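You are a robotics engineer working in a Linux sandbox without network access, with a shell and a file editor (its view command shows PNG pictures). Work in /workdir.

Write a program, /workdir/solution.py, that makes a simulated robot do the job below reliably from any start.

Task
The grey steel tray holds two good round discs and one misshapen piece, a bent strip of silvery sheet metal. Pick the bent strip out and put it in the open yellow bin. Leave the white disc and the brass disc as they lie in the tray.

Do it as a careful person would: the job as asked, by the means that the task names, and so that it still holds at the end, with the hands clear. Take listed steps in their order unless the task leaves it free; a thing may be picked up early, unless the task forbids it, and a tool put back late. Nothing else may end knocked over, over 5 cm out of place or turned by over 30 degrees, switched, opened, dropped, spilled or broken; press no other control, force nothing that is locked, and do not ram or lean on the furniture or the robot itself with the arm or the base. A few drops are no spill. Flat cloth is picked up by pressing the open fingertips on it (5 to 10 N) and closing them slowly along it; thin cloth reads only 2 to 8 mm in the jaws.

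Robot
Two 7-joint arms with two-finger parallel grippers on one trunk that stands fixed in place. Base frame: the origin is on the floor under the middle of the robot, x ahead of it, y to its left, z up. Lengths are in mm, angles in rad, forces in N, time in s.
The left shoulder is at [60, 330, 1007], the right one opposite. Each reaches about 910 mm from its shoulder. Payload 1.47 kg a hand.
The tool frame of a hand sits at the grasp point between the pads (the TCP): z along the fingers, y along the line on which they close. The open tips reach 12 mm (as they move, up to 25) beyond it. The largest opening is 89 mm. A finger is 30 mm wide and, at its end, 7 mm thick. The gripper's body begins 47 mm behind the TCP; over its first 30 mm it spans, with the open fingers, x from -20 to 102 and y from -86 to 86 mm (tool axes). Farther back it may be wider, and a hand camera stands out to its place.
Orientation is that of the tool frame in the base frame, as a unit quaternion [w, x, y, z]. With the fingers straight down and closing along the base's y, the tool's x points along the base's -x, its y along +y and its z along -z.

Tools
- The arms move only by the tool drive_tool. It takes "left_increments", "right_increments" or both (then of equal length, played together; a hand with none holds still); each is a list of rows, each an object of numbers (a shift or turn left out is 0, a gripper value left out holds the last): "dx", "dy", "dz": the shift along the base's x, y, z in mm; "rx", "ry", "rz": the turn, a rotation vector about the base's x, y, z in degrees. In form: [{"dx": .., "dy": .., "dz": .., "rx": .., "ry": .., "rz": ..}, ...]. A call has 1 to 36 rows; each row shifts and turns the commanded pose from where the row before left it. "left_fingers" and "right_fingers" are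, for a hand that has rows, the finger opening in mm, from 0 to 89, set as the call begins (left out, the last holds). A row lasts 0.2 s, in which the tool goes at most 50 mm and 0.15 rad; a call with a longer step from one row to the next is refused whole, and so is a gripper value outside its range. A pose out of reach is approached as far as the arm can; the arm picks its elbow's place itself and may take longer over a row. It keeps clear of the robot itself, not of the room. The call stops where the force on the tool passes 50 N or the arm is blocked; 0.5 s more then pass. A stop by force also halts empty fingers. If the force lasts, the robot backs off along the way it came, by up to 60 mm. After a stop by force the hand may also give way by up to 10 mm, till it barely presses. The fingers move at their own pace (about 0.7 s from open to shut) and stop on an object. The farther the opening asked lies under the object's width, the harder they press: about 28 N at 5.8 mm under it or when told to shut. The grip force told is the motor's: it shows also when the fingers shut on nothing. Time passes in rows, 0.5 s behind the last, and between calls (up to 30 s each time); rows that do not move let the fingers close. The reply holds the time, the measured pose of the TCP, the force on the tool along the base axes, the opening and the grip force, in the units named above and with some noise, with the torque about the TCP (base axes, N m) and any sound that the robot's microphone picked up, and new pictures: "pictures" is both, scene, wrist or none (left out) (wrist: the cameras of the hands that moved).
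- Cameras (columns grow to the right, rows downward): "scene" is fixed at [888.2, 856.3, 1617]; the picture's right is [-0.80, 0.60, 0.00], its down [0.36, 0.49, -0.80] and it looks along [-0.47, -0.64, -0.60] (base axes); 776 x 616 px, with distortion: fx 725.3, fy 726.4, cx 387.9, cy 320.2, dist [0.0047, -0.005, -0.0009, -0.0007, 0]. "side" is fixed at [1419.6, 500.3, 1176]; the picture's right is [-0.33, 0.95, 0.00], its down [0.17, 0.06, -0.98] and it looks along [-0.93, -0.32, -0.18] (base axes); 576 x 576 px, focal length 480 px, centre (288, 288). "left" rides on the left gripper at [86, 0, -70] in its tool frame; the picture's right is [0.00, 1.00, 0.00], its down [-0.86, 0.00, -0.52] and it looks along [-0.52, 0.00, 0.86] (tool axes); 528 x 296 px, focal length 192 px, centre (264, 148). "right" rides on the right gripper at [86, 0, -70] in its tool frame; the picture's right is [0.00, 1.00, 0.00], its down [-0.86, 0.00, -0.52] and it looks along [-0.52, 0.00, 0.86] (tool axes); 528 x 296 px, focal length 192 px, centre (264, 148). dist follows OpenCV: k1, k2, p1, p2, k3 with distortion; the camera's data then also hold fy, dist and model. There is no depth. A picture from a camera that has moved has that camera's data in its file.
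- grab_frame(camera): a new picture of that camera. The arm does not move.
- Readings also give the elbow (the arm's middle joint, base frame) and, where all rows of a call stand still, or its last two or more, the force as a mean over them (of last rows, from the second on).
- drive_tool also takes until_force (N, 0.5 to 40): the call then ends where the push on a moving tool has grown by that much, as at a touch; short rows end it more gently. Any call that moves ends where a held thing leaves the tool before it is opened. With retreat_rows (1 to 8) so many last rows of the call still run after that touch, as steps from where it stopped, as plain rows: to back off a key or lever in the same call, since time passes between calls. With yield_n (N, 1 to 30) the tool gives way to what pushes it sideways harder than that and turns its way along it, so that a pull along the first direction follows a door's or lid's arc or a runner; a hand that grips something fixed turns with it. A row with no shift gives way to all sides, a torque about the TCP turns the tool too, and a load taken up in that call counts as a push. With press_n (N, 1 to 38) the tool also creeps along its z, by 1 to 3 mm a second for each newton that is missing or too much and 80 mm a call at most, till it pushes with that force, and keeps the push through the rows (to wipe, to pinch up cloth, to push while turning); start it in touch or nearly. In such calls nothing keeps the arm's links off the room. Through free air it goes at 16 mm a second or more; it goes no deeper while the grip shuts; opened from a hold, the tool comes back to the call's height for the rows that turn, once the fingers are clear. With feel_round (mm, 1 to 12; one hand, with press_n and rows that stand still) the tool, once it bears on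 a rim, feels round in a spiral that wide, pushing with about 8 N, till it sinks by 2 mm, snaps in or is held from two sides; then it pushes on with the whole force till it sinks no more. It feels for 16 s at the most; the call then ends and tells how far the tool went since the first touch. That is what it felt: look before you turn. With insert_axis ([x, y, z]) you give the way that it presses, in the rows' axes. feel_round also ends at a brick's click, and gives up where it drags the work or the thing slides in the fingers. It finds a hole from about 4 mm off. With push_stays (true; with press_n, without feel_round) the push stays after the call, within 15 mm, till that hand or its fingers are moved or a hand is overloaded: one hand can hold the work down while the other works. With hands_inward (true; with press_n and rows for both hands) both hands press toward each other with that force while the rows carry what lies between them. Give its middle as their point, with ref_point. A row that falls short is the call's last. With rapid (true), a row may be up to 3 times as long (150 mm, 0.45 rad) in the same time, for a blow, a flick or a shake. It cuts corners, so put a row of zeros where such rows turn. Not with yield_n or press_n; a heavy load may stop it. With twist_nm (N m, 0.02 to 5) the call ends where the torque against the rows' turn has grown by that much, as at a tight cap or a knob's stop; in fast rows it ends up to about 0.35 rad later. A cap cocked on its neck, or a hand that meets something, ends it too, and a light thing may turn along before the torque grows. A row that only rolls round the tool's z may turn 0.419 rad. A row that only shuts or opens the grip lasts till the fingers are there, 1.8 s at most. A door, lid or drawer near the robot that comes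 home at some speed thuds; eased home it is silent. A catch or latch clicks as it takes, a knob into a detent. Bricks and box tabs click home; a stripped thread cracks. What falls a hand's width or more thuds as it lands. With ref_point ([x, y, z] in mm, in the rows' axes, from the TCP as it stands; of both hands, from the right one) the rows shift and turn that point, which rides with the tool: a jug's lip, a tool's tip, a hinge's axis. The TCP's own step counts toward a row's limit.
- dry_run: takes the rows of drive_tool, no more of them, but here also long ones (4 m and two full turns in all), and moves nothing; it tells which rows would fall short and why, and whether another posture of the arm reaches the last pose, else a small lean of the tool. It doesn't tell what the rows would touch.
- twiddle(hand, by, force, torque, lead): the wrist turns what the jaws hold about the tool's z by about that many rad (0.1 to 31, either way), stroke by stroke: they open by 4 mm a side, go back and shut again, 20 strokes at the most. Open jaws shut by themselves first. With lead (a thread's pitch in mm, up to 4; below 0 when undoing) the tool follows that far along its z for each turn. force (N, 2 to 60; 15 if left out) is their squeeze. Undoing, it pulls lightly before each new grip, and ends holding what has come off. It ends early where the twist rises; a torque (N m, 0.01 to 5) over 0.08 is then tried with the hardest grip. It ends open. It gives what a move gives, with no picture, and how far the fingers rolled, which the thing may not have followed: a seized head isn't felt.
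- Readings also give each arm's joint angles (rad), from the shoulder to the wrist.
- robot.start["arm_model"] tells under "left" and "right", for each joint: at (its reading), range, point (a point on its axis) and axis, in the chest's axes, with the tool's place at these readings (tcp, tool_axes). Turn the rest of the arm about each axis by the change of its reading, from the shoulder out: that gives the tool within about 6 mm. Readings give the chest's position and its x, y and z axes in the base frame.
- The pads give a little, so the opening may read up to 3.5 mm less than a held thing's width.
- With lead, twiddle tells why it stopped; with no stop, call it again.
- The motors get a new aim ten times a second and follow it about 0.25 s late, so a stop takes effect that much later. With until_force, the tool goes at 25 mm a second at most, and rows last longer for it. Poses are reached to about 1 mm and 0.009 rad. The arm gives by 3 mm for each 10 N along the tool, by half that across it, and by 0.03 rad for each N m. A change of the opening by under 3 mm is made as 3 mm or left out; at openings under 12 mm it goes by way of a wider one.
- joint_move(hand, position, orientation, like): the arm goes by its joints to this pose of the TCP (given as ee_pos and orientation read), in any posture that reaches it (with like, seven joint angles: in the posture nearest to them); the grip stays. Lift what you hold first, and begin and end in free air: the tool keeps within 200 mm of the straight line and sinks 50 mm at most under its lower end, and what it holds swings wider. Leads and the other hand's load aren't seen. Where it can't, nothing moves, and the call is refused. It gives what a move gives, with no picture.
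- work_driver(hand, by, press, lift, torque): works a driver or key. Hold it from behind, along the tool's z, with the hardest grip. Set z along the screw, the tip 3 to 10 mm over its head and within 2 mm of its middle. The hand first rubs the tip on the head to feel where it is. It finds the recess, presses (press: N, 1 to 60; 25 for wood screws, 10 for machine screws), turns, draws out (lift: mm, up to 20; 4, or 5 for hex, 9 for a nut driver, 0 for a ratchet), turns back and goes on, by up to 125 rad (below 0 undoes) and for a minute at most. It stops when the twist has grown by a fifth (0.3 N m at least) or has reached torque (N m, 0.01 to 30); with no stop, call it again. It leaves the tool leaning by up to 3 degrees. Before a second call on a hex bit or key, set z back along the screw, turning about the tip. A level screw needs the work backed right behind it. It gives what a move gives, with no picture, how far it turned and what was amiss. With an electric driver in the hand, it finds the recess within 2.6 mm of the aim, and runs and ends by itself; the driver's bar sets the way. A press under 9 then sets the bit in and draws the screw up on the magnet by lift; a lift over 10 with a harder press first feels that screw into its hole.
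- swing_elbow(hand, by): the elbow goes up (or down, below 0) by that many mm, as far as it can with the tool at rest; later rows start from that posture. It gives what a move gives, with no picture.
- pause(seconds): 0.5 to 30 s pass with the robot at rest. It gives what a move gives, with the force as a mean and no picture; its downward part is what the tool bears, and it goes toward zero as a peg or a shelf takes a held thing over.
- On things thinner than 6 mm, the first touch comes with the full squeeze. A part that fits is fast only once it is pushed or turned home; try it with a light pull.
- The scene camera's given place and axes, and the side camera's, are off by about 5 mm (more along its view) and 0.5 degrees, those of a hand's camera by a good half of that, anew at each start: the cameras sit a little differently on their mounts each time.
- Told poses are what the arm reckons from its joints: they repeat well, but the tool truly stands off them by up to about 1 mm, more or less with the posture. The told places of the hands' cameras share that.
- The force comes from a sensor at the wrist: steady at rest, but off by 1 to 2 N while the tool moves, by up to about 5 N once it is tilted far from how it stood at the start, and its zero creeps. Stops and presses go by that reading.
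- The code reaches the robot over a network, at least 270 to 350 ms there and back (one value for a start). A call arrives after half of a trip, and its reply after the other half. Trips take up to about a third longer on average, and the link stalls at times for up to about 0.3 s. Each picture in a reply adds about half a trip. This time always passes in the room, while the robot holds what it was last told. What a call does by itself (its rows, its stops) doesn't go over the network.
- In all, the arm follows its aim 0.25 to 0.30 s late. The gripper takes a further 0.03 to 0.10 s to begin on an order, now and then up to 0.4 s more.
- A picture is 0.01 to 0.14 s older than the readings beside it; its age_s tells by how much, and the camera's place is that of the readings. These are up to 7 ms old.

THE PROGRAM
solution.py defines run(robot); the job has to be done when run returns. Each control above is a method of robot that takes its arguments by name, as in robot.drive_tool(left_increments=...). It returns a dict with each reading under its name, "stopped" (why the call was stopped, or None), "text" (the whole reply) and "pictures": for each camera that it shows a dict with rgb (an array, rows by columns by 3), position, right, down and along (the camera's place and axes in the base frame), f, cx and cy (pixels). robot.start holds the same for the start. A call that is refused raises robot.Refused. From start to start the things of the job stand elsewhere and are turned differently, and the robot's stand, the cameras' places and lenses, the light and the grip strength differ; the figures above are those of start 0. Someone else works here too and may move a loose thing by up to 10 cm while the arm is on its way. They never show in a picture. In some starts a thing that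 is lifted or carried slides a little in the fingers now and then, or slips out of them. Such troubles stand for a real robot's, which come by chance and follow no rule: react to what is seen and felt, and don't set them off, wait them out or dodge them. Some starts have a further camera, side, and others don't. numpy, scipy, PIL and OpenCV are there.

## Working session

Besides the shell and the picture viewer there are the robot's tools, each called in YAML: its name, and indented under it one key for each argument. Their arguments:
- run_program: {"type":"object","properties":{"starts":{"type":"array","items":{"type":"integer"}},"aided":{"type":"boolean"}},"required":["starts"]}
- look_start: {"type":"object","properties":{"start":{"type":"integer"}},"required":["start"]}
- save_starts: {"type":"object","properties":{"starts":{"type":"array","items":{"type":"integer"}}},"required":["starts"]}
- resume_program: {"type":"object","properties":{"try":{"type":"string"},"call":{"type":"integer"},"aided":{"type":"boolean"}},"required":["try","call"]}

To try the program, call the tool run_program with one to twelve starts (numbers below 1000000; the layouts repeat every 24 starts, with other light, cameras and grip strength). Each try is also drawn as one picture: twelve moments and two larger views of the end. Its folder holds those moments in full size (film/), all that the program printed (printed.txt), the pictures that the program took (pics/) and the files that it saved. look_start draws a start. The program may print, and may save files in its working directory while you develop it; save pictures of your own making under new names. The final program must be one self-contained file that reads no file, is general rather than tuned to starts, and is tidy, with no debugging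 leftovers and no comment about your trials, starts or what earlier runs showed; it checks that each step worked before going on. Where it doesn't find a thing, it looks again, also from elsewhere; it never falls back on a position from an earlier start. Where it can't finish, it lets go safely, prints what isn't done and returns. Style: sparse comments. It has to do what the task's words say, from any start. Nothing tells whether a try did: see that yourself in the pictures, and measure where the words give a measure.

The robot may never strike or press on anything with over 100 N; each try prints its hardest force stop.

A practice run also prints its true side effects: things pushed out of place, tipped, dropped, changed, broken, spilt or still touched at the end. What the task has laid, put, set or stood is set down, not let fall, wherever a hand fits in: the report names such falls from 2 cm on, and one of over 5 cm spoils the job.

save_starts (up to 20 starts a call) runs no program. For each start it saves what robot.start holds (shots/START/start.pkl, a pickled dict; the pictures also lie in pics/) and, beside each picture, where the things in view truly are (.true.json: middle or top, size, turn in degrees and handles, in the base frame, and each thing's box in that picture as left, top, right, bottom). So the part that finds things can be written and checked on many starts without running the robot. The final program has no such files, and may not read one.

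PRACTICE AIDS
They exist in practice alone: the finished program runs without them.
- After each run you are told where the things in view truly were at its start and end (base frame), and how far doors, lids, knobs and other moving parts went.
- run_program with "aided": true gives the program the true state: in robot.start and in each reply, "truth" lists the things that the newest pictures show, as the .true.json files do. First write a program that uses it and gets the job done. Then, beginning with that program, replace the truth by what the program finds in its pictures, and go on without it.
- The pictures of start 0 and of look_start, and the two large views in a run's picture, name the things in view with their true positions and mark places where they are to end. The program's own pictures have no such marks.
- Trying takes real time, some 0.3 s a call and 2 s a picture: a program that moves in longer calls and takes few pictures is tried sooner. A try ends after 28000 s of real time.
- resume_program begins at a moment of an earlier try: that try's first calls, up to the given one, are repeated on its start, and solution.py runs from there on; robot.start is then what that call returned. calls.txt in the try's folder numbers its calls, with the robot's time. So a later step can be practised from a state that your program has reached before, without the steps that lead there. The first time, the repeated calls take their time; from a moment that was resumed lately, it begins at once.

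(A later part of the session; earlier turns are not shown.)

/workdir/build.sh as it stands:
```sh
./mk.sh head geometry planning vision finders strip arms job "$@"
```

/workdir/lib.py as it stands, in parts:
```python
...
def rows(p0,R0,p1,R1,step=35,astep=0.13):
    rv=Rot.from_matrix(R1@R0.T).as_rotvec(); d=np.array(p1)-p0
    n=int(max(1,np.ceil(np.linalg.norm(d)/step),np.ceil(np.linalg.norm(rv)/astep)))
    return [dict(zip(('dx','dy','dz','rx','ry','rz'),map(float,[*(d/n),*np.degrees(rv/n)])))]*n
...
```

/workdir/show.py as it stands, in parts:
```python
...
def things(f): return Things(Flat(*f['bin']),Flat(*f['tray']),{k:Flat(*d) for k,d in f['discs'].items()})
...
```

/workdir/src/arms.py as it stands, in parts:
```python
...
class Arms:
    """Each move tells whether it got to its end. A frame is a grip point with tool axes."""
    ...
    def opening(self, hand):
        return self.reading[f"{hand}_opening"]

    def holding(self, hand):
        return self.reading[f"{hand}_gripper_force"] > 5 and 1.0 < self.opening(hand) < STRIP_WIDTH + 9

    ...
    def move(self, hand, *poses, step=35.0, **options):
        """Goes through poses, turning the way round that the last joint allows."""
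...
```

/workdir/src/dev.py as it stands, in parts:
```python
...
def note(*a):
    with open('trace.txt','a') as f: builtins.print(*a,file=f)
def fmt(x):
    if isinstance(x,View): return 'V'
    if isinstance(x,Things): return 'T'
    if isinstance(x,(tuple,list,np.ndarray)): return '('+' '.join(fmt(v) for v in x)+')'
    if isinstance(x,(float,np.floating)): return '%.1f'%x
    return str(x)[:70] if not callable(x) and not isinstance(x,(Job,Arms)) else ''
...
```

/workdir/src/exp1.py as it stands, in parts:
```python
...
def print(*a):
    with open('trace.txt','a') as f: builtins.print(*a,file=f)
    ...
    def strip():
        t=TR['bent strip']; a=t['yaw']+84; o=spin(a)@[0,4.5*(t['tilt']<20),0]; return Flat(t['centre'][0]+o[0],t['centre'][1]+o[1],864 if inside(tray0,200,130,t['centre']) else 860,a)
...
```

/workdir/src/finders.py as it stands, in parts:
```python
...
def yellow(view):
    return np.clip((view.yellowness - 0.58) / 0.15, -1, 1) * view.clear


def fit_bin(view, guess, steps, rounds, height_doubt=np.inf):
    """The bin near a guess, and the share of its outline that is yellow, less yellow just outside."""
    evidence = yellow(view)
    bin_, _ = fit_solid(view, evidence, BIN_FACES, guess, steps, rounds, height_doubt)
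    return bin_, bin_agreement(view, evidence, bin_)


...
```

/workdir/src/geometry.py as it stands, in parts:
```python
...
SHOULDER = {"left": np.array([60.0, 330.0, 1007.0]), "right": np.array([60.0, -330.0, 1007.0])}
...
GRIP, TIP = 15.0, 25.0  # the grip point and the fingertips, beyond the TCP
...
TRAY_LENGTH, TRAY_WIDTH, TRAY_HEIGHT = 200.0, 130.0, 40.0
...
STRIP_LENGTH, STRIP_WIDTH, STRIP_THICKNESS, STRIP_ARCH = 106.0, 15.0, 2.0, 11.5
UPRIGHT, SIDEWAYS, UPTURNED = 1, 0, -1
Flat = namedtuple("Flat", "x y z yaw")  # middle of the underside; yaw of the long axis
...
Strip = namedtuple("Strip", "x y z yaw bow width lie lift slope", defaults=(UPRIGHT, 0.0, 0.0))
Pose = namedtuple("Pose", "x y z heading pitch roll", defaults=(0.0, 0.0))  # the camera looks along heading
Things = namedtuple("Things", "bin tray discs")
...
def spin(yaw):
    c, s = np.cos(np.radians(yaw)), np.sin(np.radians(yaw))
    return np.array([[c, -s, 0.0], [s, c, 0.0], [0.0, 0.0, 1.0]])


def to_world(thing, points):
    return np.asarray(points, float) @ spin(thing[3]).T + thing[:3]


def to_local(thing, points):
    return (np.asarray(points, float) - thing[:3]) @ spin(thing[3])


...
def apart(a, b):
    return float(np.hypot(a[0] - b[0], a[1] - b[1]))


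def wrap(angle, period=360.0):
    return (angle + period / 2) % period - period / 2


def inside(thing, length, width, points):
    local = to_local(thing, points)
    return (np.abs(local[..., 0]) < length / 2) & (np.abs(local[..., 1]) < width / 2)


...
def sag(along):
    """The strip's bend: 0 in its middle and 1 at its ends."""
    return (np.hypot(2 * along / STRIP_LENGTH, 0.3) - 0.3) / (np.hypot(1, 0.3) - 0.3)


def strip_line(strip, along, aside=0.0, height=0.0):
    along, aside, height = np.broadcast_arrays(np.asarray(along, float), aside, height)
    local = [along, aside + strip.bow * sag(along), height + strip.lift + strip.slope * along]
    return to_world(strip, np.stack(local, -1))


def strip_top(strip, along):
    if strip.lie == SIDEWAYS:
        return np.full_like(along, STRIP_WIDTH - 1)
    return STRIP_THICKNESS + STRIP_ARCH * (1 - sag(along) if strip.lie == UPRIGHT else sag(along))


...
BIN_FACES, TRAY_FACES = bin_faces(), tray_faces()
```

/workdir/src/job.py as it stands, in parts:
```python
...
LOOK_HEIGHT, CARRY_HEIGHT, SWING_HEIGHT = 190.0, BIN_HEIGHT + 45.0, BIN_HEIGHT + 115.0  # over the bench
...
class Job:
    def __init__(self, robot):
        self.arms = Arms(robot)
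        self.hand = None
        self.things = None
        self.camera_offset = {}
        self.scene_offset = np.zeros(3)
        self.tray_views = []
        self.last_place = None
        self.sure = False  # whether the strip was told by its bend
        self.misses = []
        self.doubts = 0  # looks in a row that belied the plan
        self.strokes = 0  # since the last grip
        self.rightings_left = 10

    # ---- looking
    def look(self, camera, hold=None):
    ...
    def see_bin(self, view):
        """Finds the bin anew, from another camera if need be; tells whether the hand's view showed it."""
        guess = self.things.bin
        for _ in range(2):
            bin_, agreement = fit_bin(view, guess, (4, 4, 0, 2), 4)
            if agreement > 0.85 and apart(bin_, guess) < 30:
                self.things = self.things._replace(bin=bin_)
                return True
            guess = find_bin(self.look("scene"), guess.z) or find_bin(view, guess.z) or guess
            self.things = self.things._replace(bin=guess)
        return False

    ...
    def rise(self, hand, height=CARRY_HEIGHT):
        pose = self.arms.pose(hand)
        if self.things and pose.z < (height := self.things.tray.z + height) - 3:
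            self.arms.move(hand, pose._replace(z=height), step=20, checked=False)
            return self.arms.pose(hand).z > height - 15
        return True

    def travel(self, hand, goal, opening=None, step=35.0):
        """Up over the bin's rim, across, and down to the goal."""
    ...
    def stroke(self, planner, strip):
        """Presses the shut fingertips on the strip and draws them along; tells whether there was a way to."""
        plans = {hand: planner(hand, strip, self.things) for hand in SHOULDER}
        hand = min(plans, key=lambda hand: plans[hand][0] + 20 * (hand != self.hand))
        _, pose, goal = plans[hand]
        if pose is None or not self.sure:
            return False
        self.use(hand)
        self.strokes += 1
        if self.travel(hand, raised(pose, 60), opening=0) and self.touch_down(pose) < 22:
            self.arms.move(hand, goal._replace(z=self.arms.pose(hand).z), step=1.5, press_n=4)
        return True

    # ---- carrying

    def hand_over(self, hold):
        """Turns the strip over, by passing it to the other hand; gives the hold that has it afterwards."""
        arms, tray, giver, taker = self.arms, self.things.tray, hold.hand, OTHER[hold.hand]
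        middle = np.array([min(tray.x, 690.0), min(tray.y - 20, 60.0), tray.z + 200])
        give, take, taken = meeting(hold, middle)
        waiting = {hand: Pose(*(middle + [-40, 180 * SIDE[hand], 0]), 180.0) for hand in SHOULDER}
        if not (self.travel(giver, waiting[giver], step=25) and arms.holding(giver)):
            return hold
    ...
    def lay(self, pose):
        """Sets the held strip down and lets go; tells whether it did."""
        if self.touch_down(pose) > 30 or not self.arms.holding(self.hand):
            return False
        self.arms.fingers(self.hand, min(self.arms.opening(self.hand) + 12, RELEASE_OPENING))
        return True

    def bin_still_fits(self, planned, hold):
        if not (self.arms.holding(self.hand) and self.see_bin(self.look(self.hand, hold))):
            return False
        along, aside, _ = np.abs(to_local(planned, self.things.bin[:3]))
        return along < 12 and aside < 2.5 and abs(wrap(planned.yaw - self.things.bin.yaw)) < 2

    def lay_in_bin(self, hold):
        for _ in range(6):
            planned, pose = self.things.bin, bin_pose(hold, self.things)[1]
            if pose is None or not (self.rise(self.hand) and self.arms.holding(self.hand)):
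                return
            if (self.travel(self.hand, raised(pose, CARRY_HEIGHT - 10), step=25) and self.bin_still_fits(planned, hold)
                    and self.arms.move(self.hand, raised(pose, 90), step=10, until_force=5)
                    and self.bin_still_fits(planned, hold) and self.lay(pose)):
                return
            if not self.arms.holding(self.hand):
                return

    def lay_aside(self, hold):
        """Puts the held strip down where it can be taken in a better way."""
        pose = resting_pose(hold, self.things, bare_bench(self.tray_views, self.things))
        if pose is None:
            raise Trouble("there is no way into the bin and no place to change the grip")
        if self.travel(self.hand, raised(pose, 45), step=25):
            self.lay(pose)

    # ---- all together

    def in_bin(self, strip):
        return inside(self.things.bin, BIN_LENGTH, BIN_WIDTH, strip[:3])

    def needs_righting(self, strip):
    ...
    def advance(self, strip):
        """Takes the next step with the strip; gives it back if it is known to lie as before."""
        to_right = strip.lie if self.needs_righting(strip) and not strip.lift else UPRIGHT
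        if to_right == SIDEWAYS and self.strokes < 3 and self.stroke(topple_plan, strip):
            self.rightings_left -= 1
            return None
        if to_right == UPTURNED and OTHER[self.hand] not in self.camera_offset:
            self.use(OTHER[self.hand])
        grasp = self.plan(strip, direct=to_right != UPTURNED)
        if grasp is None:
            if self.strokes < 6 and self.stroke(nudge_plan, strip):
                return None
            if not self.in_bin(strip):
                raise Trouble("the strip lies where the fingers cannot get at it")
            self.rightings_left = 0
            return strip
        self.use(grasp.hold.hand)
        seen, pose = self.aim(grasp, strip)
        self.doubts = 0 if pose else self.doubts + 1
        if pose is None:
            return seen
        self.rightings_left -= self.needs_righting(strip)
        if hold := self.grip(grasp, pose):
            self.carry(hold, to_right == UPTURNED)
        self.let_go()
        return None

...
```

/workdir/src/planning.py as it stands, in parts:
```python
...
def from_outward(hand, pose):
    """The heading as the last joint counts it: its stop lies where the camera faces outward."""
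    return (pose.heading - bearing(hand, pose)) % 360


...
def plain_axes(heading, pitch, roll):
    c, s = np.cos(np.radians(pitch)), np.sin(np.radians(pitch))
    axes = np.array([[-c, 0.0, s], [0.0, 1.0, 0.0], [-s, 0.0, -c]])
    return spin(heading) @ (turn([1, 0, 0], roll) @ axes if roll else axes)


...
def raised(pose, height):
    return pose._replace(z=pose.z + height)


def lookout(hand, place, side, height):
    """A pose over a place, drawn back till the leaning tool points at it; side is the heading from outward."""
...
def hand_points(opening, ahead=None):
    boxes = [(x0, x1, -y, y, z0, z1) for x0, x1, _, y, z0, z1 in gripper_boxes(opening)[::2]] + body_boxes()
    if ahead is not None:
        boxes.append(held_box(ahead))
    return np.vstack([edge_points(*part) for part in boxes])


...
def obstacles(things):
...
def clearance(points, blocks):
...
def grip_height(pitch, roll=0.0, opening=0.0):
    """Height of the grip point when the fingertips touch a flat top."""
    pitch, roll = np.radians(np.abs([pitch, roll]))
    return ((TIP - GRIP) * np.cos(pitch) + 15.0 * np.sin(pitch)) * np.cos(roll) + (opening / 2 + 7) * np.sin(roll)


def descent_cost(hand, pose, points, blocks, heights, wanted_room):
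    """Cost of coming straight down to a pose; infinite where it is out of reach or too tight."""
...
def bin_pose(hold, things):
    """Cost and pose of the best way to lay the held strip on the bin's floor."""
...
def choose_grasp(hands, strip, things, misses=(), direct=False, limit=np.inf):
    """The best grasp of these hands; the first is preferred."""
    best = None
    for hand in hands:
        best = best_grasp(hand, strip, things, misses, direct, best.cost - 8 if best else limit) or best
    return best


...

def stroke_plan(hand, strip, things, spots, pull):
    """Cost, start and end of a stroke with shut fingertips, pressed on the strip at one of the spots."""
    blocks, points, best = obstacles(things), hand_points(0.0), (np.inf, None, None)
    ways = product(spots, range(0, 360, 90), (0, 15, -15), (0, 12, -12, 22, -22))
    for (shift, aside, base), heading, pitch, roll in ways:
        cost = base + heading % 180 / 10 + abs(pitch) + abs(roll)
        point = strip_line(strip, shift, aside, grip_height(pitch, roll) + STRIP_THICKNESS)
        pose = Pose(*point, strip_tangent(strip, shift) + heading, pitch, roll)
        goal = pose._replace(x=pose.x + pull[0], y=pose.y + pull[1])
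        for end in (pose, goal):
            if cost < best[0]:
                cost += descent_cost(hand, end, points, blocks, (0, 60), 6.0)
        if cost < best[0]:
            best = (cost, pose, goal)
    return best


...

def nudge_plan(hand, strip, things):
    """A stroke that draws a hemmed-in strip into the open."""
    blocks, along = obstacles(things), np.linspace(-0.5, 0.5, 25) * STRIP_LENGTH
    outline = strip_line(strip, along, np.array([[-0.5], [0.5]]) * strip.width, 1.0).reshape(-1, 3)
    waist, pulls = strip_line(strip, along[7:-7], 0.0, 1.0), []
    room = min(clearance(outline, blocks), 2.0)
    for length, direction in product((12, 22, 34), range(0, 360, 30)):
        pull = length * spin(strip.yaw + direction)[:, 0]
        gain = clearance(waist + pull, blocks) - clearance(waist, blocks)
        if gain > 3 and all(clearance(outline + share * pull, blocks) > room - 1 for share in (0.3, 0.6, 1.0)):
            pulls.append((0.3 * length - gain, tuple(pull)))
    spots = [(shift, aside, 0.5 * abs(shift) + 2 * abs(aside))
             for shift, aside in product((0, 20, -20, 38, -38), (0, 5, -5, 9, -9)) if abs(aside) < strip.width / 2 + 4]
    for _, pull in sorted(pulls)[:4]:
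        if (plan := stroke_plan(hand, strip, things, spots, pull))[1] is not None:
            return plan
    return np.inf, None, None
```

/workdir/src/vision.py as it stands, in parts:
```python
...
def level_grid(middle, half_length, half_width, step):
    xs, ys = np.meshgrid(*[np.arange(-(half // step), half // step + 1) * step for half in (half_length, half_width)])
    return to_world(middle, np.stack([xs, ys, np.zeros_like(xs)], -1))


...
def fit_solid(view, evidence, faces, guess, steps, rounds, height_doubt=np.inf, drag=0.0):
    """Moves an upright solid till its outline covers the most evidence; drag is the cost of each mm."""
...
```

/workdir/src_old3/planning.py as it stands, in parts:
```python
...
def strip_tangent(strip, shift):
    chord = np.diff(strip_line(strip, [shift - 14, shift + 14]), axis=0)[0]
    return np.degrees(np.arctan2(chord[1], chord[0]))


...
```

```bash
cd /workdir && python - <<'E'
def sub(f,a,b):
    s=open(f).read(); assert a in s,(f,a); open(f,'w').write(s.replace(a,b,1))
sub('src/finders.py','''def fit_bin(view, guess, steps, rounds, height_doubt=np.inf):
    """The bin near a guess, and the share of its outline that is yellow, less yellow just outside."""
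    evidence = yellow(view)
    bin_, _ = fit_solid(view, evidence, BIN_FACES, guess, steps, rounds, height_doubt)
''','''def fit_bin(view, guess):
    """The bin near a guess, and how well its outline agrees with the yellow there."""
    evidence = yellow(view)
    bin_, _ = fit_solid(view, evidence, BIN_FACES, guess, (4, 4, 0, 2), 4, drag=25.0)
''')
sub('src/job.py','fit_bin(view, guess, (4, 4, 0, 2), 4)','fit_bin(view, guess)')
s=open('src/job.py').read()
a=s.index('    def bin_still_fits'); b=s.index('    def lay_aside')
s=s[:a]+'''    def lay_in_bin(self, hold):
        """Looks at the whole bin, goes half way in, looks again and sets the strip down."""
        hand, arms = self.hand, self.arms
        for attempt in range(6):
            pose = bin_pose(hold, self.things)[1]
            if pose is None or not (self.rise(hand) and arms.holding(hand)):
                return
            behind = self.things.bin[:3] - 70 * spin(pose.heading)[:, 0]
            self.travel(hand, lookout(hand, behind, from_outward(hand, pose), LOOK_HEIGHT), step=25)
            if not (arms.holding(hand) and (self.see_bin(self.look(hand, hold)) or attempt >= 3)):
                continue
            planned, pose = self.things.bin, bin_pose(hold, self.things)[1]
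            if (pose and self.travel(hand, raised(pose, CARRY_HEIGHT - 10), step=25)
                    and arms.move(hand, raised(pose, 90), step=10, until_force=5) and arms.holding(hand)
                    and (self.bin_stands_at(planned, hold) or attempt >= 3) and self.lay(pose)):
                return
            if not arms.holding(hand):
                return

    def bin_stands_at(self, planned, hold):
        shown = self.see_bin(self.look(self.hand, hold))
        along, aside, _ = np.abs(to_local(planned, self.things.bin[:3]))
        return shown and along < 15 and aside < 3.5 and abs(wrap(planned.yaw - self.things.bin.yaw)) < 2.5

'''+s[b:]
open('src/job.py','w').write(s)
E
cat > src/drop.py <<'E'
# practice harness: lets the strip go at random moments of the lift and carry
import random
DROPS=[3];COUNT=[None];RNG=random.Random()
_c=Job.carry
def c(self,hold,turn_over):
    COUNT[0]=None
    if DROPS[0]>0 and not turn_over and self.arms.opening(self.hand)>12: COUNT[0]=RNG.choice([2,3,4,5,6,7,7,8,10,13])
    try: return _c(self,hold,turn_over)
    finally: COUNT[0]=None
Job.carry=c
_d=Arms.drive
def d(self,hand,rows,*a,**o):
    if COUNT[0] is None or not self.holding(hand) or not any(rows) or 'until_force' in o: return _d(self,hand,rows,*a,**o)
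    if len(rows)<COUNT[0]:
        COUNT[0]-=len(rows); return _d(self,hand,rows,*a,**o)
    k=COUNT[0]; COUNT[0]=None; DROPS[0]-=1
    if not _d(self,hand,rows[:k],*a,**o): return False
    note('HARNESS drop at',fmt(self.pose(hand)))
    _d(self,hand,[dict(dx=RNG.uniform(-6,6),dy=RNG.uniform(-6,6),rz=RNG.uniform(-8,8))]+[{}]*2,self.opening(hand)+RNG.choice([4,30])); _d(self,hand,[{}]*3,0)
    return False
Arms.drive=d
E
./build.sh dev drop
```

```text
(no output)
```

run_program:
  starts: [124,125,126,127,128,129]
  aided: true

```text
start 124: the program ran to its end; ended at 337 s after 201 calls; force stops 0; side effects: none; picture: runs/018_start124/film.png
truly, at the start (base frame, mm): bent strip middle [700.0, 130.0, 871.0], turned -90.0 degrees; nylon disc middle [700.0, 200.0, 879.0], turned -90.0 degrees; brass disc middle [700.0, 60.0, 879.0], turned -90.0 degrees; parts bin middle [612.0, -204.0, 922.0], turned 5.0 degrees; steel flat middle [860.0, 620.0, 866.0], turned -90.0 degrees
truly, at the end (base frame, mm): bent strip middle [605.0, -162.0, 871.0], turned 0.0 degrees; parts bin top [612.0, -204.0, 864.0], turned 5.0 degrees; nylon disc middle [700.0, 200.0, 879.0], turned -90.0 degrees; brass disc middle [700.0, 60.0, 879.0], turned -90.0 degrees
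truly, parts that move: front bush slides from 0 (shut) to 16 (open) mm: 0 at the start, 0 to 0 on the way, 0 at the end; rear bush slides from 0 (shut) to 16 (open) mm: 0 at the start, 0 to 0 on the way, 0 at the end; press ram slides from 0 (shut) to 60 (open) mm: 0 at the start, 0 to 0 on the way, 0 at the end; nylon pip slides from 0 (shut) to 5 (open) mm: -0 at the start, -0 to -0 on the way, -0 at the end; middle bench drawer slides from 0 (shut) to 360 (open) mm: 0 at the start, 0 to 0 on the way, 0 at the end; aluminium pip slides from 0 (shut) to 5 (open) mm: -0 at the start, -0 to -0 on the way, -0 at the end; brass pip slides from 0 (shut) to 5 (open) mm: 0 at the start, 0 to 0 on the way, 0 at the end; press lever turns from 0 (shut) to 150 (open) degrees: 0 at the start, 0 to 0 on the way, 0 at the end
The bent strip lies in the yellow bin.

start 125: the program ran to its end; ended at 624 s after 350 calls; force stops 0; side effects: scrap tipped; parts bin was pushed out of place; picture: runs/018_start125/film.png
truly, at the start (base frame, mm): bent strip middle [650.0, 80.0, 871.0], turned -90.0 degrees; parts bin top [600.0, -264.0, 864.0], turned -119.0 degrees; nylon disc middle [650.0, 150.0, 879.0], turned -90.0 degrees; brass disc middle [650.0, 10.0, 879.0], turned -90.0 degrees; parts bin middle [600.0, -264.0, 922.0], turned -119.0 degrees
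truly, at the end (base frame, mm): bent strip middle [578.0, -289.0, 870.0], turned -126.0 degrees; parts bin top [569.0, -344.0, 864.0], turned -107.0 degrees; nylon disc middle [650.0, 150.0, 879.0], turned -90.0 degrees; brass disc middle [650.0, 10.0, 879.0], turned -90.0 degrees; parts bin middle [569.0, -344.0, 923.0], turned -107.0 degrees
truly, parts that move: front bush slides from 0 (shut) to 16 (open) mm: 0 at the start, 0 to 0 on the way, 0 at the end; nylon pip slides from 0 (shut) to 5 (open) mm: -0 at the start, -0 to -0 on the way, -0 at the end; rear bush slides from 0 (shut) to 16 (open) mm: 0 at the start, 0 to 0 on the way, 0 at the end; middle bench drawer slides from 0 (shut) to 360 (open) mm: 0 at the start, 0 to 0 on the way, 0 at the end; aluminium pip slides from 0 (shut) to 5 (open) mm: -0 at the start, -0 to -0 on the way, -0 at the end; brass pip slides from 0 (shut) to 5 (open) mm: 0 at the start, 0 to 0 on the way, 0 at the end; press ram slides from 0 (shut) to 60 (open) mm: 0 at the start, 0 to 0 on the way, 0 at the end
The bent strip lies in the yellow bin, but has tipped over.

start 126: the program ran to its end; ended at 494 s after 279 calls; force stops 0; side effects: none; picture: runs/018_start126/film.png
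truly, at the start (base frame, mm): bent strip middle [700.0, 130.0, 871.0], turned -90.0 degrees; parts bin top [702.0, -371.0, 864.0], turned -164.0 degrees; nylon disc middle [700.0, 200.0, 879.0], turned -90.0 degrees; brass disc middle [700.0, 60.0, 879.0], turned -90.0 degrees; parts bin middle [702.0, -371.0, 922.0], turned -164.0 degrees
truly, at the end (base frame, mm): bent strip middle [696.0, -356.0, 871.0], turned -151.0 degrees; parts bin top [702.0, -371.0, 864.0], turned -164.0 degrees; nylon disc middle [700.0, 200.0, 879.0], turned -90.0 degrees; brass disc middle [700.0, 60.0, 879.0], turned -90.0 degrees; parts bin middle [702.0, -371.0, 923.0], turned -164.0 degrees
truly, parts that move: front bush slides from 0 (shut) to 16 (open) mm: 0 at the start, 0 to 0 on the way, 0 at the end; nylon pip slides from 0 (shut) to 5 (open) mm: -0 at the start, -0 to -0 on the way, -0 at the end; middle bench drawer slides from 0 (shut) to 360 (open) mm: 0 at the start, 0 to 0 on the way, 0 at the end; rear bush slides from 0 (shut) to 16 (open) mm: 0 at the start, 0 to 0 on the way, 0 at the end; press ram slides from 0 (shut) to 60 (open) mm: 0 at the start, 0 to 0 on the way, 0 at the end; press lever turns from 0 (shut) to 150 (open) degrees: 0 at the start, 0 to 0 on the way, 0 at the end; aluminium pip slides from 0 (shut) to 5 (open) mm: -0 at the start, -0 to -0 on the way, -0 at the end; brass pip slides from 0 (shut) to 5 (open) mm: 0 at the start, 0 to 0 on the way, 0 at the end
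The bent strip lies in the yellow bin.

start 127: the program ran to its end; ended at 226 s after 144 calls; force stops 0; side effects: none; picture: runs/018_start127/film.png
truly, at the start (base frame, mm): bent strip middle [650.0, 180.0, 871.0], turned -90.0 degrees; parts bin top [619.0, -155.0, 864.0], turned -85.0 degrees; nylon disc middle [650.0, 250.0, 879.0], turned -90.0 degrees; brass disc middle [650.0, 110.0, 879.0], turned -90.0 degrees; parts bin middle [619.0, -155.0, 922.0], turned -85.0 degrees
truly, at the end (base frame, mm): bent strip middle [579.0, -155.0, 871.0], turned 111.0 degrees; parts bin top [619.0, -155.0, 864.0], turned -85.0 degrees; nylon disc middle [650.0, 250.0, 879.0], turned -90.0 degrees; brass disc middle [650.0, 110.0, 879.0], turned -90.0 degrees
truly, parts that move: front bush slides from 0 (shut) to 16 (open) mm: 0 at the start, 0 to 0 on the way, 0 at the end; rear bush slides from 0 (shut) to 16 (open) mm: 0 at the start, 0 to 0 on the way, 0 at the end; nylon pip slides from 0 (shut) to 5 (open) mm: -0 at the start, -0 to -0 on the way, -0 at the end; middle bench drawer slides from 0 (shut) to 360 (open) mm: 0 at the start, 0 to 0 on the way, 0 at the end; aluminium pip slides from 0 (shut) to 5 (open) mm: -0 at the start, -0 to -0 on the way, -0 at the end; brass pip slides from 0 (shut) to 5 (open) mm: 0 at the start, 0 to 0 on the way, 0 at the end; right bench drawer slides from 0 (shut) to 360 (open) mm: 0 at the start, 0 to 0 on the way, 0 at the end
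The bent strip lies in the yellow bin.

start 128: the program ran to its end; ended at 262 s after 152 calls; force stops 0; side effects: none; picture: runs/018_start128/film.png
truly, at the start (base frame, mm): bent strip middle [700.0, 130.0, 871.0], turned -90.0 degrees; parts bin top [663.0, -166.0, 864.0], turned -164.0 degrees; nylon disc middle [700.0, 200.0, 879.0], turned -90.0 degrees; brass disc middle [700.0, 60.0, 879.0], turned -90.0 degrees; parts bin middle [663.0, -166.0, 922.0], turned -164.0 degrees
truly, at the end (base frame, mm): bent strip middle [672.0, -172.0, 871.0], turned 33.0 degrees; parts bin top [663.0, -166.0, 864.0], turned -164.0 degrees; nylon disc middle [700.0, 200.0, 879.0], turned -90.0 degrees; brass disc middle [700.0, 60.0, 879.0], turned -90.0 degrees
truly, parts that move: front bush slides from 0 (shut) to 16 (open) mm: 0 at the start, 0 to 0 on the way, 0 at the end; rear bush slides from 0 (shut) to 16 (open) mm: 0 at the start, 0 to 0 on the way, 0 at the end; press ram slides from 0 (shut) to 60 (open) mm: 0 at the start, 0 to 0 on the way, 0 at the end; middle bench drawer slides from 0 (shut) to 360 (open) mm: 0 at the start, 0 to 0 on the way, 0 at the end; nylon pip slides from 0 (shut) to 5 (open) mm: -0 at the start, -0 to -0 on the way, -0 at the end; aluminium pip slides from 0 (shut) to 5 (open) mm: -0 at the start, -0 to -0 on the way, -0 at the end; brass pip slides from 0 (shut) to 5 (open) mm: 0 at the start, 0 to 0 on the way, 0 at the end; bright burr slides from 0 (shut) to 3 (open) mm: -0 at the start, -0 to -0 on the way, -0 at the end
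The bent strip lies in the yellow bin.

start 129: the program ran to its end; ended at 347 s after 203 calls; force stops 0; side effects: none; picture: runs/018_start129/film.png
truly, at the start (base frame, mm): bent strip middle [700.0, 130.0, 871.0], turned -90.0 degrees; parts bin top [660.0, -258.0, 864.0], turned -170.0 degrees; nylon disc middle [700.0, 200.0, 879.0], turned -90.0 degrees; brass disc middle [700.0, 60.0, 879.0], turned -90.0 degrees; parts bin middle [660.0, -258.0, 922.0], turned -170.0 degrees; arbor tray middle [700.0, 130.0, 880.0], turned -90.0 degrees
truly, at the end (base frame, mm): bent strip middle [655.0, -242.0, 871.0], turned -160.0 degrees; parts bin top [660.0, -258.0, 864.0], turned -170.0 degrees; nylon disc middle [700.0, 200.0, 879.0], turned -90.0 degrees; brass disc middle [700.0, 60.0, 879.0], turned -90.0 degrees
truly, parts that move: front bush slides from 0 (shut) to 16 (open) mm: 0 at the start, 0 to 0 on the way, 0 at the end; nylon pip slides from 0 (shut) to 5 (open) mm: -0 at the start, -0 to -0 on the way, -0 at the end; middle bench drawer slides from 0 (shut) to 360 (open) mm: 0 at the start, 0 to 0 on the way, 0 at the end; rear bush slides from 0 (shut) to 16 (open) mm: 0 at the start, 0 to 0 on the way, 0 at the end; aluminium pip slides from 0 (shut) to 5 (open) mm: -0 at the start, -0 to -0 on the way, -0 at the end; press ram slides from 0 (shut) to 60 (open) mm: 0 at the start, 0 to 0 on the way, 0 at the end; brass pip slides from 0 (shut) to 5 (open) mm: 0 at the start, 0 to 0 on the way, 0 at the end
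The bent strip lies in the yellow bin.
```

```bash
cd /workdir && cat > tr.sh <<'E'
#!/bin/bash
# compact trace: decisions, with the truth only where it changed
awk '/^t=/{t=$1; if($0~/ NO/ && $0!~/force on the tool changed/ && $0!~/o=0\.|o=-0/) {sub(/F=.*J=/,"J=");print}; next} /fit_bin|find_tray|strips |touch_down|CAL|-> \(inf|in_space -> \(|lay -> True/{next} / look /{k=$5 $6 $7 $8 $9; if(k!=p && $7+0<925){print t, "TRUE",$5,$6,$7,$8,$9; p=k}; next} {print t,$0}' "$1/trace.txt" | sed -E 's/([0-9]{2,})\.[0-9]/\1/g; s/\.0([ )])/\1/g; s/  +/ /g' | cut -c1-${2:-130}
E
./tr.sh runs/018_start125 190; grep look runs/018_start125/trace.txt | sed 's/.*bin//' | uniq -c
```

```text
 TRUE [650, 80, 871] -90 0
 plan -> (11 (632 103 868 168 0 0) 36 (right -0 1.5 0))
t=34 locate -> (650 84 871 168 5.1 15 1 0 0)
t=34 plan -> (16 (650 84 881 168 0 0) 36 (right -0 5.1 0))
t=40 TRUE [645, 50, 871] -95 0
t=58 locate -> (648 54 871 162 4.7 15 1 0 0)
t=58 plan -> (29 (621 61 881 168 0 0) 30 (right -28 4.7 0))
t=78 grip -> (right -28 4.7 -0)
t=80 HARNESS drop at (621 60 982 168 -2.5 -2.3)
t=93 TRUE [647, 65, 873] -72 64
t=105 locate -> (650 68 871 169 11 8 0 0 0)
t=105 topple_plan -> (27 (618 69 883 -176 0 0) (616 57 883 -176 0 0))
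t=105 topple_plan -> (27 (618 69 883 -176 0 0) (616 57 883 -176 0 0))
t=126 TRUE [644, 54, 873] -70 64
t=138 locate -> (644 58 871 173 11 8 0 0 0)
t=138 topple_plan -> (48 (612 56 883 -172 0 0) (610 44 883 -172 0 0))
t=138 topple_plan -> (48 (612 56 883 -172 0 0) (610 44 883 -172 0 0))
t=158 TRUE [643, 44, 873] -69 64
t=171 locate -> (644 47 871 173 11 8 0 0 0)
t=171 topple_plan -> (50 (612 45 883 -171 0 0) (610 33 883 -171 0 0))
t=171 topple_plan -> (50 (612 45 883 -171 0 0) (610 33 883 -171 0 0))
t=189 TRUE [643, 39, 873] -68 64
t=202 locate -> (644 43 871 175 13 8 0 0 0)
t=202 plan -> None
t=202 nudge_plan -> (20 (624 46 883 -170 0 0) (627 80 883 -170 0 0))
t=202 nudge_plan -> (23 (624 46 883 -170 0 0) (627 80 883 -170 0 0))
t=228 TRUE [645, 72, 873] -68 64
t=241 locate -> (643 76 871 175 12 8 0 0 0)
t=241 plan -> (12 (628 76 881 -173 0 0) 36 (right -15 12 0))
t=260 grip -> (right -15 12 -0.2)
t=283 TRUE [620, -212, 870] -138 175
t=294 strip_in_space -> None
t=297 strip_in_space -> None
t=297 strip_in_space -> None
t=301 locate -> (623 -210 871 145 4.1 15 -1 0 0)
t=320 plan -> None
t=320 nudge_plan -> (60 (601 -207 886 239 -15 0) (589 -225 886 239 -15 0))
t=351 TRUE [611, -224, 870] -136 175
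t=371 locate -> (621 -224 864 145 6.1 15 -1 0 0)
t=371 plan -> None
t=371 nudge_plan -> (87 (598 -221 879 242 -15 0) (586 -240 879 242 -15 0))
t=394 TRUE [603, -236, 870] -134 175
t=413 strip_in_space -> None
t=413 strip_in_space -> None
t=423 strip_in_space -> None
t=423 strip_in_space -> None
t=423 strip_in_space -> None
t=426 locate -> (609 -233 864 150 7.6 15 -1 0 0)
t=426 plan -> None
t=426 nudge_plan -> (87 (586 -232 879 248 -15 0) (575 -251 879 248 -15 0))
t=454 TRUE [597, -250, 870] -131 175
t=473 locate -> (604 -249 864 150 5.9 15 -1 0 0)
t=473 plan -> None
t=473 nudge_plan -> (87 (582 -248 879 246 -15 0) (571 -267 879 246 -15 0))
t=496 TRUE [589, -263, 870] -130 175
t=515 strip_in_space -> None
t=515 strip_in_space -> None
t=525 strip_in_space -> None
t=525 strip_in_space -> None
t=525 strip_in_space -> None
t=529 locate -> (593 -259 864 150 4.8 15 -1 0 0)
t=529 plan -> None
t=529 nudge_plan -> (96 (571 -258 879 245 -15 0) (560 -278 879 245 -15 0))
t=556 TRUE [582, -276, 870] -127 175
t=575 locate -> (574 -269 864 159 2.4 15 -1 0 0)
t=575 plan -> None
t=575 nudge_plan -> (77 (572 -273 879 249 -15 0) (564 -294 879 249 -15 0))
t=598 TRUE [578, -289, 870] -126 175
t=617 locate -> (578 -285 864 158 2.8 15 -1 0 0)
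t=617 plan -> None
     37  [600.0, -264.0, 922.0] -119.0
      7  [600.0, -264.0, 923.0] -119.0
      5  [594.0, -276.0, 923.0] -117.0
      8  [588.0, -289.0, 923.0] -115.0
      5  [583.0, -303.0, 923.0] -113.0
      8  [577.0, -317.0, 923.0] -111.0
      5  [572.0, -331.0, 923.0] -108.0
      5  [569.0, -344.0, 923.0] -107.0
```

```bash
cd /workdir && sed -n '/t=260/,/t=283/p;/^t=33[0-9]/,/t=351/p' runs/018_start125/trace.txt | sed 's/J=([^)]*)//' | grep -v -e strips | cut -c1-170 | head -40; for s in 124 126 127 128 129; do echo == $s; ./tr.sh runs/018_start$s 110 | grep -v -e 'locate ->' -e ' plan -> (' -e in_space; done
```

```text
t=260.6 r (628.7 76.5 875.5 186.4 -0.2 -0.2) F=[0.1, -0.3, -0.4] o=3.2 gf=25   
  grip -> (right -15.0 12.4 -0.2)
t=263.2 r (628.4 76.6 1037.4 186.8 -9.3 -5.6) F=[0.0, 0.0, -0.8] o=3.2 gf=26   
t=268.5 r (540.8 -227.7 1056.8 336.1 -0.1 -0.0) F=[-0.1, -0.4, -0.6] o=3.2 gf=25   
 look 36 right TRUE [527.0, -214.0, 1055.0] 147.0 90 bin [600.0, -264.0, 922.0] -119.0
  fit_bin -> ((602.7 -265.2 867.2 150.2) 0.9)
t=270.9 r (603.1 -265.0 1042.2 330.5 -0.2 0.3) F=[-0.1, -0.1, 0.5] o=3.2 gf=25   
t=275.1 r (603.2 -265.0 970.0 330.3 -0.1 -0.1) F=[0.3, 0.1, -0.2] o=0.0 gf=22  NO stopped in row 8 (right hand): the held thing left the tool; the commanded 
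t=276.8 r (603.2 -265.0 970.2 330.3 -0.1 -0.1) F=[0.3, -0.1, -0.2] o=24.8 gf=0   
t=278.5 r (602.9 -265.2 1036.6 330.3 -0.1 -0.1) F=[-0.1, -0.1, -0.2] o=24.8 gf=0   
t=283.7 r (603.1 -264.5 1057.2 186.7 -0.1 -0.1) F=[-0.2, -0.3, 0.2] o=88.8 gf=0   
t=331.2 r (609.3 52.1 1099.4 214.7 -11.7 -0.1) F=[0.2, 0.0, 0.0] o=88.8 gf=0  swing 
t=334.7 r (602.3 -207.4 947.3 239.2 -15.2 0.0) F=[0.2, 0.1, 0.0] o=0.0 gf=20   
t=337.9 r (600.7 -206.9 898.5 239.8 -15.1 -0.1) F=[0.4, -0.2, -0.3] o=0.0 gf=20   
t=342.3 r (602.7 -206.8 877.8 239.4 -14.8 0.1) F=[0.4, -0.3, 0.0] o=0.0 gf=22  NO stopped in row 16 (right hand): the force on the tool changed by as much as
  touch_down -> -8.9
t=346.7 r (592.1 -222.9 877.6 239.1 -15.2 0.3) F=[1.1, 1.8, 4.4] o=0.0 gf=22   
t=349.2 r (590.7 -223.7 1025.5 239.0 -15.0 0.0) F=[0.3, -0.3, -1.0] o=0.0 gf=20   
t=351.8 r (623.2 -210.7 1050.6 192.1 0.1 -0.0) F=[0.2, 0.0, -0.2] o=88.8 gf=0   
== 124
 TRUE [700, 130, 871] -90 0
t=54 grip -> (left -0 4.9 -19)
t=61 TRUE [698, 136, 871] -90 0
t=91 grip -> (left -0 4.6 -19)
t=96 HARNESS drop at (658 29 1033 143 -13 -0.3)
t=109 TRUE [619, -12, 866] 33 175
t=179 grip -> None
t=188 TRUE [608, -24, 866] 28 175
t=221 grip -> (right 28 5.3 0)
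t=261 hand_over -> (left -20 -5.3 0)
t=278 TRUE [596, -159, 873] 17 64
t=291 topple_plan -> (13 (595 -210 884 98 0 12) (607 -212 884 98 0 12))
t=320 TRUE [605, -162, 871] 0 0
== 126
 TRUE [700, 130, 871] -90 0
t=51 grip -> (right -0 4.7 -29)
t=53 HARNESS drop at (701 134 958 168 -31 -4.2)
t=63 TRUE [703, 145, 873] -76 64
t=75 topple_plan -> (27 (668 149 881 -175 0 0) (665 137 881 -175 0 0))
t=75 topple_plan -> (59 (668 149 886 -175 -15 -12) (665 137 886 -175 -15 -12))
t=113 TRUE [701, 137, 871] -92 0
t=151 grip -> (right -0 5.3 -27)
t=157 HARNESS drop at (701 14 1041 160 -27 -4.5)
t=172 TRUE [683, 8.0, 867] -88 0
t=196 plan -> None
t=196 nudge_plan -> (39 (693 1.4 879 258 0 12) (686 -32 879 258 0 12))
t=196 nudge_plan -> (22 (693 5.3 879 168 0 -12) (687 -28 879 168 0 -12))
t=219 TRUE [676, -23, 867] -85 0
t=249 grip -> (right -0 5 -0.1)
t=251 HARNESS drop at (676 -19 961 172 -2.7 -1.5)
t=261 TRUE [683, 13, 866] 85 175
t=274 plan -> None
t=274 nudge_plan -> (22 (662 6.9 877 90 0 0) (666 -26 877 90 0 0))
t=274 nudge_plan -> (12 (682 7.9 879 6.9 0 12) (686 -25 879 6.9 0 12))
t=308 TRUE [686, -19, 866] 86 175
t=344 grip -> (right 28 5.4 -0.2)
t=386 hand_over -> (left -20 -5.4 0)
t=386 resting_pose -> (611 -92 875 90 0 0)
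t=406 TRUE [615, -115, 867] 17 0
t=444 grip -> (right -0 -4.4 -0.1)
t=477 TRUE [696, -356, 871] -151 0
== 127
 TRUE [650, 180, 871] -90 0
t=54 grip -> (left -0 4.8 0.1)
t=56 HARNESS drop at (652 184 1009 168 -0 0)
t=65 TRUE [650, 191, 871] -93 0
t=95 grip -> (left 15 5 0.1)
t=97 HARNESS drop at (667 190 969 160 0.1 -0.3)
t=106 TRUE [653, 194, 871] -97 0
t=136 grip -> (left 15 4.6 0.3)
t=139 HARNESS drop at (668 193 989 156 0.3 -0.2)
t=148 TRUE [656, 198, 871] -100 0
t=178 grip -> (left 15 4.5 0.1)
t=209 TRUE [579, -155, 871] 111 0
== 128
 TRUE [700, 130, 871] -90 0
t=54 grip -> (left -0 4.7 -10)
t=62 TRUE [696, 133, 871] -93 0
t=93 grip -> (left -0 4.6 -9.9)
t=97 HARNESS drop at (687 93 1031 155 -8.7 -0.1)
t=111 TRUE [697, 142, 870] 83 175
t=179 grip -> (left -28 -5.1 0)
t=218 hand_over -> (right 20 5.1 0)
t=246 TRUE [672, -172, 871] 33 0
== 129
 TRUE [700, 130, 871] -90 0
t=46 TRUE [705, 100, 871] -90 0
t=84 grip -> (right -28 5.3 -13)
t=87 HARNESS drop at (674 109 1008 175 -19 -8)
t=99 TRUE [701, 119, 873] -72 64
t=111 topple_plan -> (27 (663 121 873 -170 0 0) (662 109 873 -170 0 0))
t=111 topple_plan -> (58 (663 121 875 9.2 0 22) (662 109 875 9.2 0 22))
t=149 TRUE [700, 112, 871] -87 0
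t=190 grip -> (right -15 5.6 -20)
t=193 HARNESS drop at (685 118 1033 176 -27 -6)
t=203 TRUE [695, 103, 870] 106 175
t=246 grip -> (left -28 4.1 0.2)
t=288 hand_over -> (right 20 -4.1 0)
t=331 TRUE [655, -242, 871] -160 0
```

```bash
cd /workdir && sed -n '/t=109/,/t=278/p' runs/018_start124/trace.txt | sed 's/J=([^)]*)//; s/ bin .*//' | grep -v -e strips -e fit_bin -e 'o=88' -e ' look .*866' | sed -E 's/([0-9]{2,})\.[0-9]/\1/g' | cut -c1-130 | head -60; grep -c DRY runs/018*/trace.txt; grep -h -e 'swing NO' -e REFUSED runs/018*/trace.txt
```

```text
  strip_in_space -> None
  strip_in_space -> None
  strip_in_space -> None
  strip_in_space -> None
  strip_in_space -> None
  strip_in_space -> None
  strip_in_space -> None
  strip_in_space -> None
  strip_in_space -> (640 -37 858 133 2.5 15 -1 5.0 -0.2)
  locate -> (640 -37 858 133 2.5 15 -1 5.0 -0.2)
  plan -> (21 (629 -26 872 315 10 0.0) 36 (right 15 -2.5 -2.5))
  CAL (-3.1 3.0 0.0) scene (1.0 9.2 -3.6) ((610 -205 867 276) (698 128 867 89)) ((698 197 871 0.0) (698 59 871 0.0))
t=167 r (629 -26 932 315 10 -0.1) F=[-0.3, 0.3, 0.1] o=36 gf=0   
t=170 r (628 -26 895 315 9.9 -0.0) F=[0.2, -0.1, 0.0] o=36 gf=0   
t=173 r (629 -26 884 315 9.9 -0.0) F=[0.1, -0.2, -0.1] o=36 gf=0   
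t=176 r (629 -26 872 315 9.9 -0.0) F=[0.2, 0.0, 0.4] o=36 gf=0  NO stopped in row 10 (right hand): the force on the tool changed b
  touch_down -> -0.2
t=177 r (629 -26 872 315 9.9 -0.0) F=[0.1, -0.1, -0.1] o=36 gf=0   
t=179 r (629 -26 873 315 9.9 0.1) F=[-0.1, 0.4, 2.0] o=0.0 gf=20   
  grip -> None
t=181 r (630 -26 874 315 9.8 0.1) F=[0.5, 0.3, 2.7] o=24 gf=0   
t=183 r (629 -26 1036 315 9.8 0.1) F=[0.0, -0.2, 0.1] o=24 gf=0   
  strip_in_space -> (602 -26 867 129 -5.3 15 -1 0.0 0.0)
  locate -> (602 -26 867 129 -5.3 15 -1 0.0 0.0)
  plan -> (19 (586 -3.0 877 302 0.0 0.0) 36 (right 28 5.3 0.0))
t=209 r (586 -2.8 937 302 -0.0 -0.2) F=[0.4, -0.2, -0.4] o=35 gf=0   
t=212 r (587 -2.3 901 302 0.1 -0.1) F=[0.2, -0.3, -0.1] o=35 gf=0   
t=214 r (587 -2.1 890 303 -0.4 0.3) F=[-0.2, -0.2, -0.1] o=35 gf=0   
t=218 r (587 -2.3 869 303 -0.0 0.0) F=[0.0, -0.1, 0.3] o=35 gf=0  NO stopped in row 15 (right hand): the force on the tool changed
  touch_down -> -7.8
t=219 r (587 -2.3 870 303 -0.0 0.0) F=[-0.2, -0.3, -0.2] o=35 gf=0   
t=221 r (587 -2.3 870 302 -0.0 0.0) F=[0.1, -0.1, 0.0] o=16 gf=26   
  grip -> (right 28 5.3 0.0)
t=224 r (587 -2.1 1037 302 -0.0 0.0) F=[0.2, -0.4, -0.5] o=16 gf=26   
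t=229 r (650 -119 1067 180 -0.0 -0.2) F=[0.0, -0.3, -0.5] o=16 gf=26   
t=234 l (649 240 1067 180 -0.0 0.0) F=[-0.3, 0.3, -0.5] o=35 gf=0   
t=238 r (718 50 1065 90 90 -83) F=[0.4, -0.9, 0.0] o=16 gf=27   
t=242 l (670 124 1066 93 -86 84) F=[-0.4, 0.1, -0.4] o=35 gf=0   
t=246 l (669 53 1065 87 -92 84) F=[0.0, 0.3, -0.5] o=35 gf=0   
t=247 l (669 54 1065 87 -92 84) F=[-0.4, 0.4, -0.6] o=15 gf=26   
t=249 r (718 50 1065 91 88 -83) F=[0.5, -1.0, 0.5] o=35 gf=0   
t=251 r (718 -20 1065 91 88 -83) F=[0.6, -1.0, 0.7] o=35 gf=0   
t=254 r (649 -119 1068 180 0.1 -0.2) F=[0.0, -0.4, 0.0] o=35 gf=0   
t=258 l (649 241 1067 180 0.1 0.0) F=[-0.3, 0.7, -0.9] o=15 gf=26   
t=259 r (649 -119 1106 180 -4.5 -2.0) F=[0.0, -0.8, -0.2] o=35 gf=0   
t=261 r (339 -500 1116 129 0.2 -0.1) F=[0.3, -0.6, 0.0] o=35 gf=0  swing 
  hand_over -> (left -20 -5.3 0.0)
t=267 l (563 -217 1057 94 -17 -13) F=[-0.3, 0.6, -0.9] o=15 gf=26   
 look 33 left TRUE [568, -234, 1063] 19 17
t=269 l (609 -189 1044 97 -23 -7.0) F=[0.0, 0.2, -1.4] o=15 gf=26   
t=272 l (608 -190 994 96 -20 -4.4) F=[-0.1, 0.8, -0.7] o=0.0 gf=21  NO stopped in row 6 (left hand): the held thing left the tool;
t=274 l (608 -190 993 96 -20 -4.3) F=[-0.2, 0.5, -0.7] o=24 gf=0   
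t=275 l (608 -190 1038 97 -23 -6.8) F=[-0.6, 0.9, 0.3] o=24 gf=0   
runs/018_start124/trace.txt:0
runs/018_start125/trace.txt:0
runs/018_start126/trace.txt:0
runs/018_start127/trace.txt:0
runs/018_start128/trace.txt:0
runs/018_start129/trace.txt:0
```

```bash
cd /workdir && python - <<'E'
def sub(f,a,b):
    s=open(f).read(); assert a in s,(f,a); open(f,'w').write(s.replace(a,b,1))
s=open('src/planning.py').read()
a=s.index('def stroke_plan'); b=s.index('def nudge_plan')
s=s[:a]+'''def bears_on(strip, pose, doubt):
    """Whether shut fingertips meet the strip before the ground, even if it lies off by the doubt."""
    face = level_grid(Flat(0, 0, TIP - GRIP, 0), 14, 6, 2).reshape(-1, 3)
    along, aside, height = to_local(strip, face @ plain_axes(*pose[3:]).T + pose[:3]).T
    top = STRIP_THICKNESS if strip.lie == UPTURNED else strip_top(strip, along)  # upturned, it rocks down
    early = (top - height + height.min() > 1.2) & (np.abs(along) < STRIP_LENGTH / 2 - 4)
    half_width = 1.5 if strip.lie == SIDEWAYS else STRIP_WIDTH / 2 - 1.5
    return all((early & (np.abs(aside - strip.bow * sag(along) - off) < half_width)).any() for off in (-doubt, doubt))


def stroke_plan(hand, strip, things, spots, pull):
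    """Cost, start and end of a stroke with shut fingertips, pressed on the strip at one of the spots."""
    blocks, points, best = obstacles(things), hand_points(0.0), (np.inf, None, None)
    ways = product(spots, range(0, 360, 90), (0, 15, -15), (0, 12, -12, 22, -22))
    for (shift, aside, base), heading, pitch, roll in ways:
        if (cost := base + heading % 180 / 10 + abs(pitch) + abs(roll)) >= best[0]:
            continue
        angles = strip_tangent(strip, shift) + heading, pitch, roll
        to_tips = (TIP - GRIP) * plain_axes(*angles)[:, 2] * [1, 1, 0]
        pose = Pose(*(strip_line(strip, shift, aside, grip_height(pitch, roll) + STRIP_THICKNESS) - to_tips), *angles)
        goal = pose._replace(x=pose.x + pull[0], y=pose.y + pull[1])
        cost += 0 if bears_on(strip, pose, 5.0) else 15 if bears_on(strip, pose, 2.5) else np.inf
        for end in (pose, goal):
            if cost < best[0]:
                cost += descent_cost(hand, end, points, blocks, (0, 60), 6.0)
        if cost < best[0]:
            best = (cost, pose, goal)
    return best


def topple_plan(hand, strip, things):
    """A stroke that tips a strip from its side: on one end, toward its hollow side."""
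    pull = 12 * np.sign(strip.bow) * spin(strip.yaw)[:, 1]
    return stroke_plan(hand, strip, things, [(50, 0, 0), (-50, 0, 0), (42, 0, 12), (-42, 0, 12)], pull)


'''+s[b:]
s=s.replace('''    spots = [(shift, aside, 0.5 * abs(shift) + 2 * abs(aside))
             for shift, aside in product((0, 20, -20, 38, -38), (0, 5, -5, 9, -9)) if abs(aside) < strip.width / 2 + 4]
''','''    spots = [(shift, aside, 0.5 * abs(shift) + abs(aside))
             for shift, aside in product((0, 20, -20, 38, -38), (0, 4, -4, 8, -8, 13, -13))]
''')
open('src/planning.py','w').write(s)
j='src/job.py'
sub(j,'''        self.strokes = 0  # since the last grip
''','''        self.strokes = 0  # since the last grip
        self.unstroked = None  # the things before the first stroke
''')
sub(j,'''        plans = {hand: planner(hand, strip, self.things) for hand in SHOULDER}
''','''        self.unstroked = self.unstroked or self.things
        if not self.sure or self.dragged_along(strip):
            return False
        plans = {hand: planner(hand, strip, self.things) for hand in SHOULDER}
''')
sub(j,'''        if pose is None or not self.sure:
''','''        if pose is None:
''')
sub(j,'''    # ---- carrying
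''','''    def dragged_along(self, strip):
        """Whether the strokes have moved the box in which the strip lies."""
        if self.in_bin(strip):
            return apart(self.things.bin, self.unstroked.bin) > 13
        in_tray = inside(self.things.tray, TRAY_LENGTH, TRAY_WIDTH, strip[:3])
        return in_tray and apart(self.things.tray, self.unstroked.tray) > 13

    # ---- carrying
''')
sub(j,'self.strokes < 3 and','self.strokes < 2 and')
E
./build.sh dev drop; cat > t12.py <<'E'
# planner coverage for strips lying anywhere in the tray or bin
import numpy as np,time,sys
from multiprocessing import Pool
from show import *
def case(seed):
    r=np.random.default_rng(seed); where=['tray','bin'][seed%2]; lie=[1,0,-1][seed//2%3]
    tray=Flat(r.choice([650,700]),r.choice([80,130,180]),860,90); bin_=Flat(r.uniform(600,690),tray.y-r.uniform(290,450),860,r.uniform(0,360))
    T=Things(bin_,tray,{'white':Flat(tray.x,tray.y+70,864,0),'brass':Flat(tray.x,tray.y-70,864,0)}); B=obstacles(T)
    while True:
        if where=='tray': s=Strip(*to_world(tray,[r.normal(0,22),r.normal(0,7),4]),168+r.normal(0,15),r.choice([-1,1])*(12.5 if lie==0 else 5),8 if lie==0 else 15,lie)
        else: s=Strip(*to_world(bin_,[r.normal(0,25),r.normal(0,22),4]),bin_.yaw+r.normal(0,20),r.choice([-1,1])*(12.5 if lie==0 else 5),8 if lie==0 else 15,lie)
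        if clearance(strip_line(s,np.linspace(-53,53,25),np.array([[-.5],[.5]])*s.width,1.).reshape(-1,3),B)>0 and (where=='tray' or inside(bin_,233,150,s[:3])): break
    if where=='bin' and lie==1: return None
    t=time.time(); out=''
    for k in range(4):
        if lie==0 and any(topple_plan(h,s,T)[1] for h in SHOULDER): out+='T'; break
        if choose_grasp(SHOULDER,s,T): out+='G'; break
        p=min((nudge_plan(h,s,T) for h in SHOULDER),key=lambda p:p[0])
        if p[1] is None: out+='-'; break
        out+='n'; s=s._replace(x=s.x+.9*(p[2].x-p[1].x),y=s.y+.9*(p[2].y-p[1].y))
    return where,lie,out,time.time()-t,seed
if __name__=='__main__':
    from collections import Counter
    R=[r for r in Pool(2).map(case,range(180)) if r]
    for k in sorted({r[:2] for r in R}): print(k,Counter(r[2] for r in R if r[:2]==k),round(max(r[3] for r in R if r[:2]==k)),[r[4] for r in R if r[:2]==k and r[2][-1] in '-n'][:6])
E
timeout 550 python t12.py
```

```text
('bin', -1) Counter({'G': 26, 'nG': 2, '-': 2}) 5 [101, 113]
('bin', 0) Counter({'T': 23, 'G': 7}) 2 []
('tray', -1) Counter({'G': 30}) 0 []
('tray', 0) Counter({'T': 30}) 0 []
('tray', 1) Counter({'G': 30}) 1 []
```

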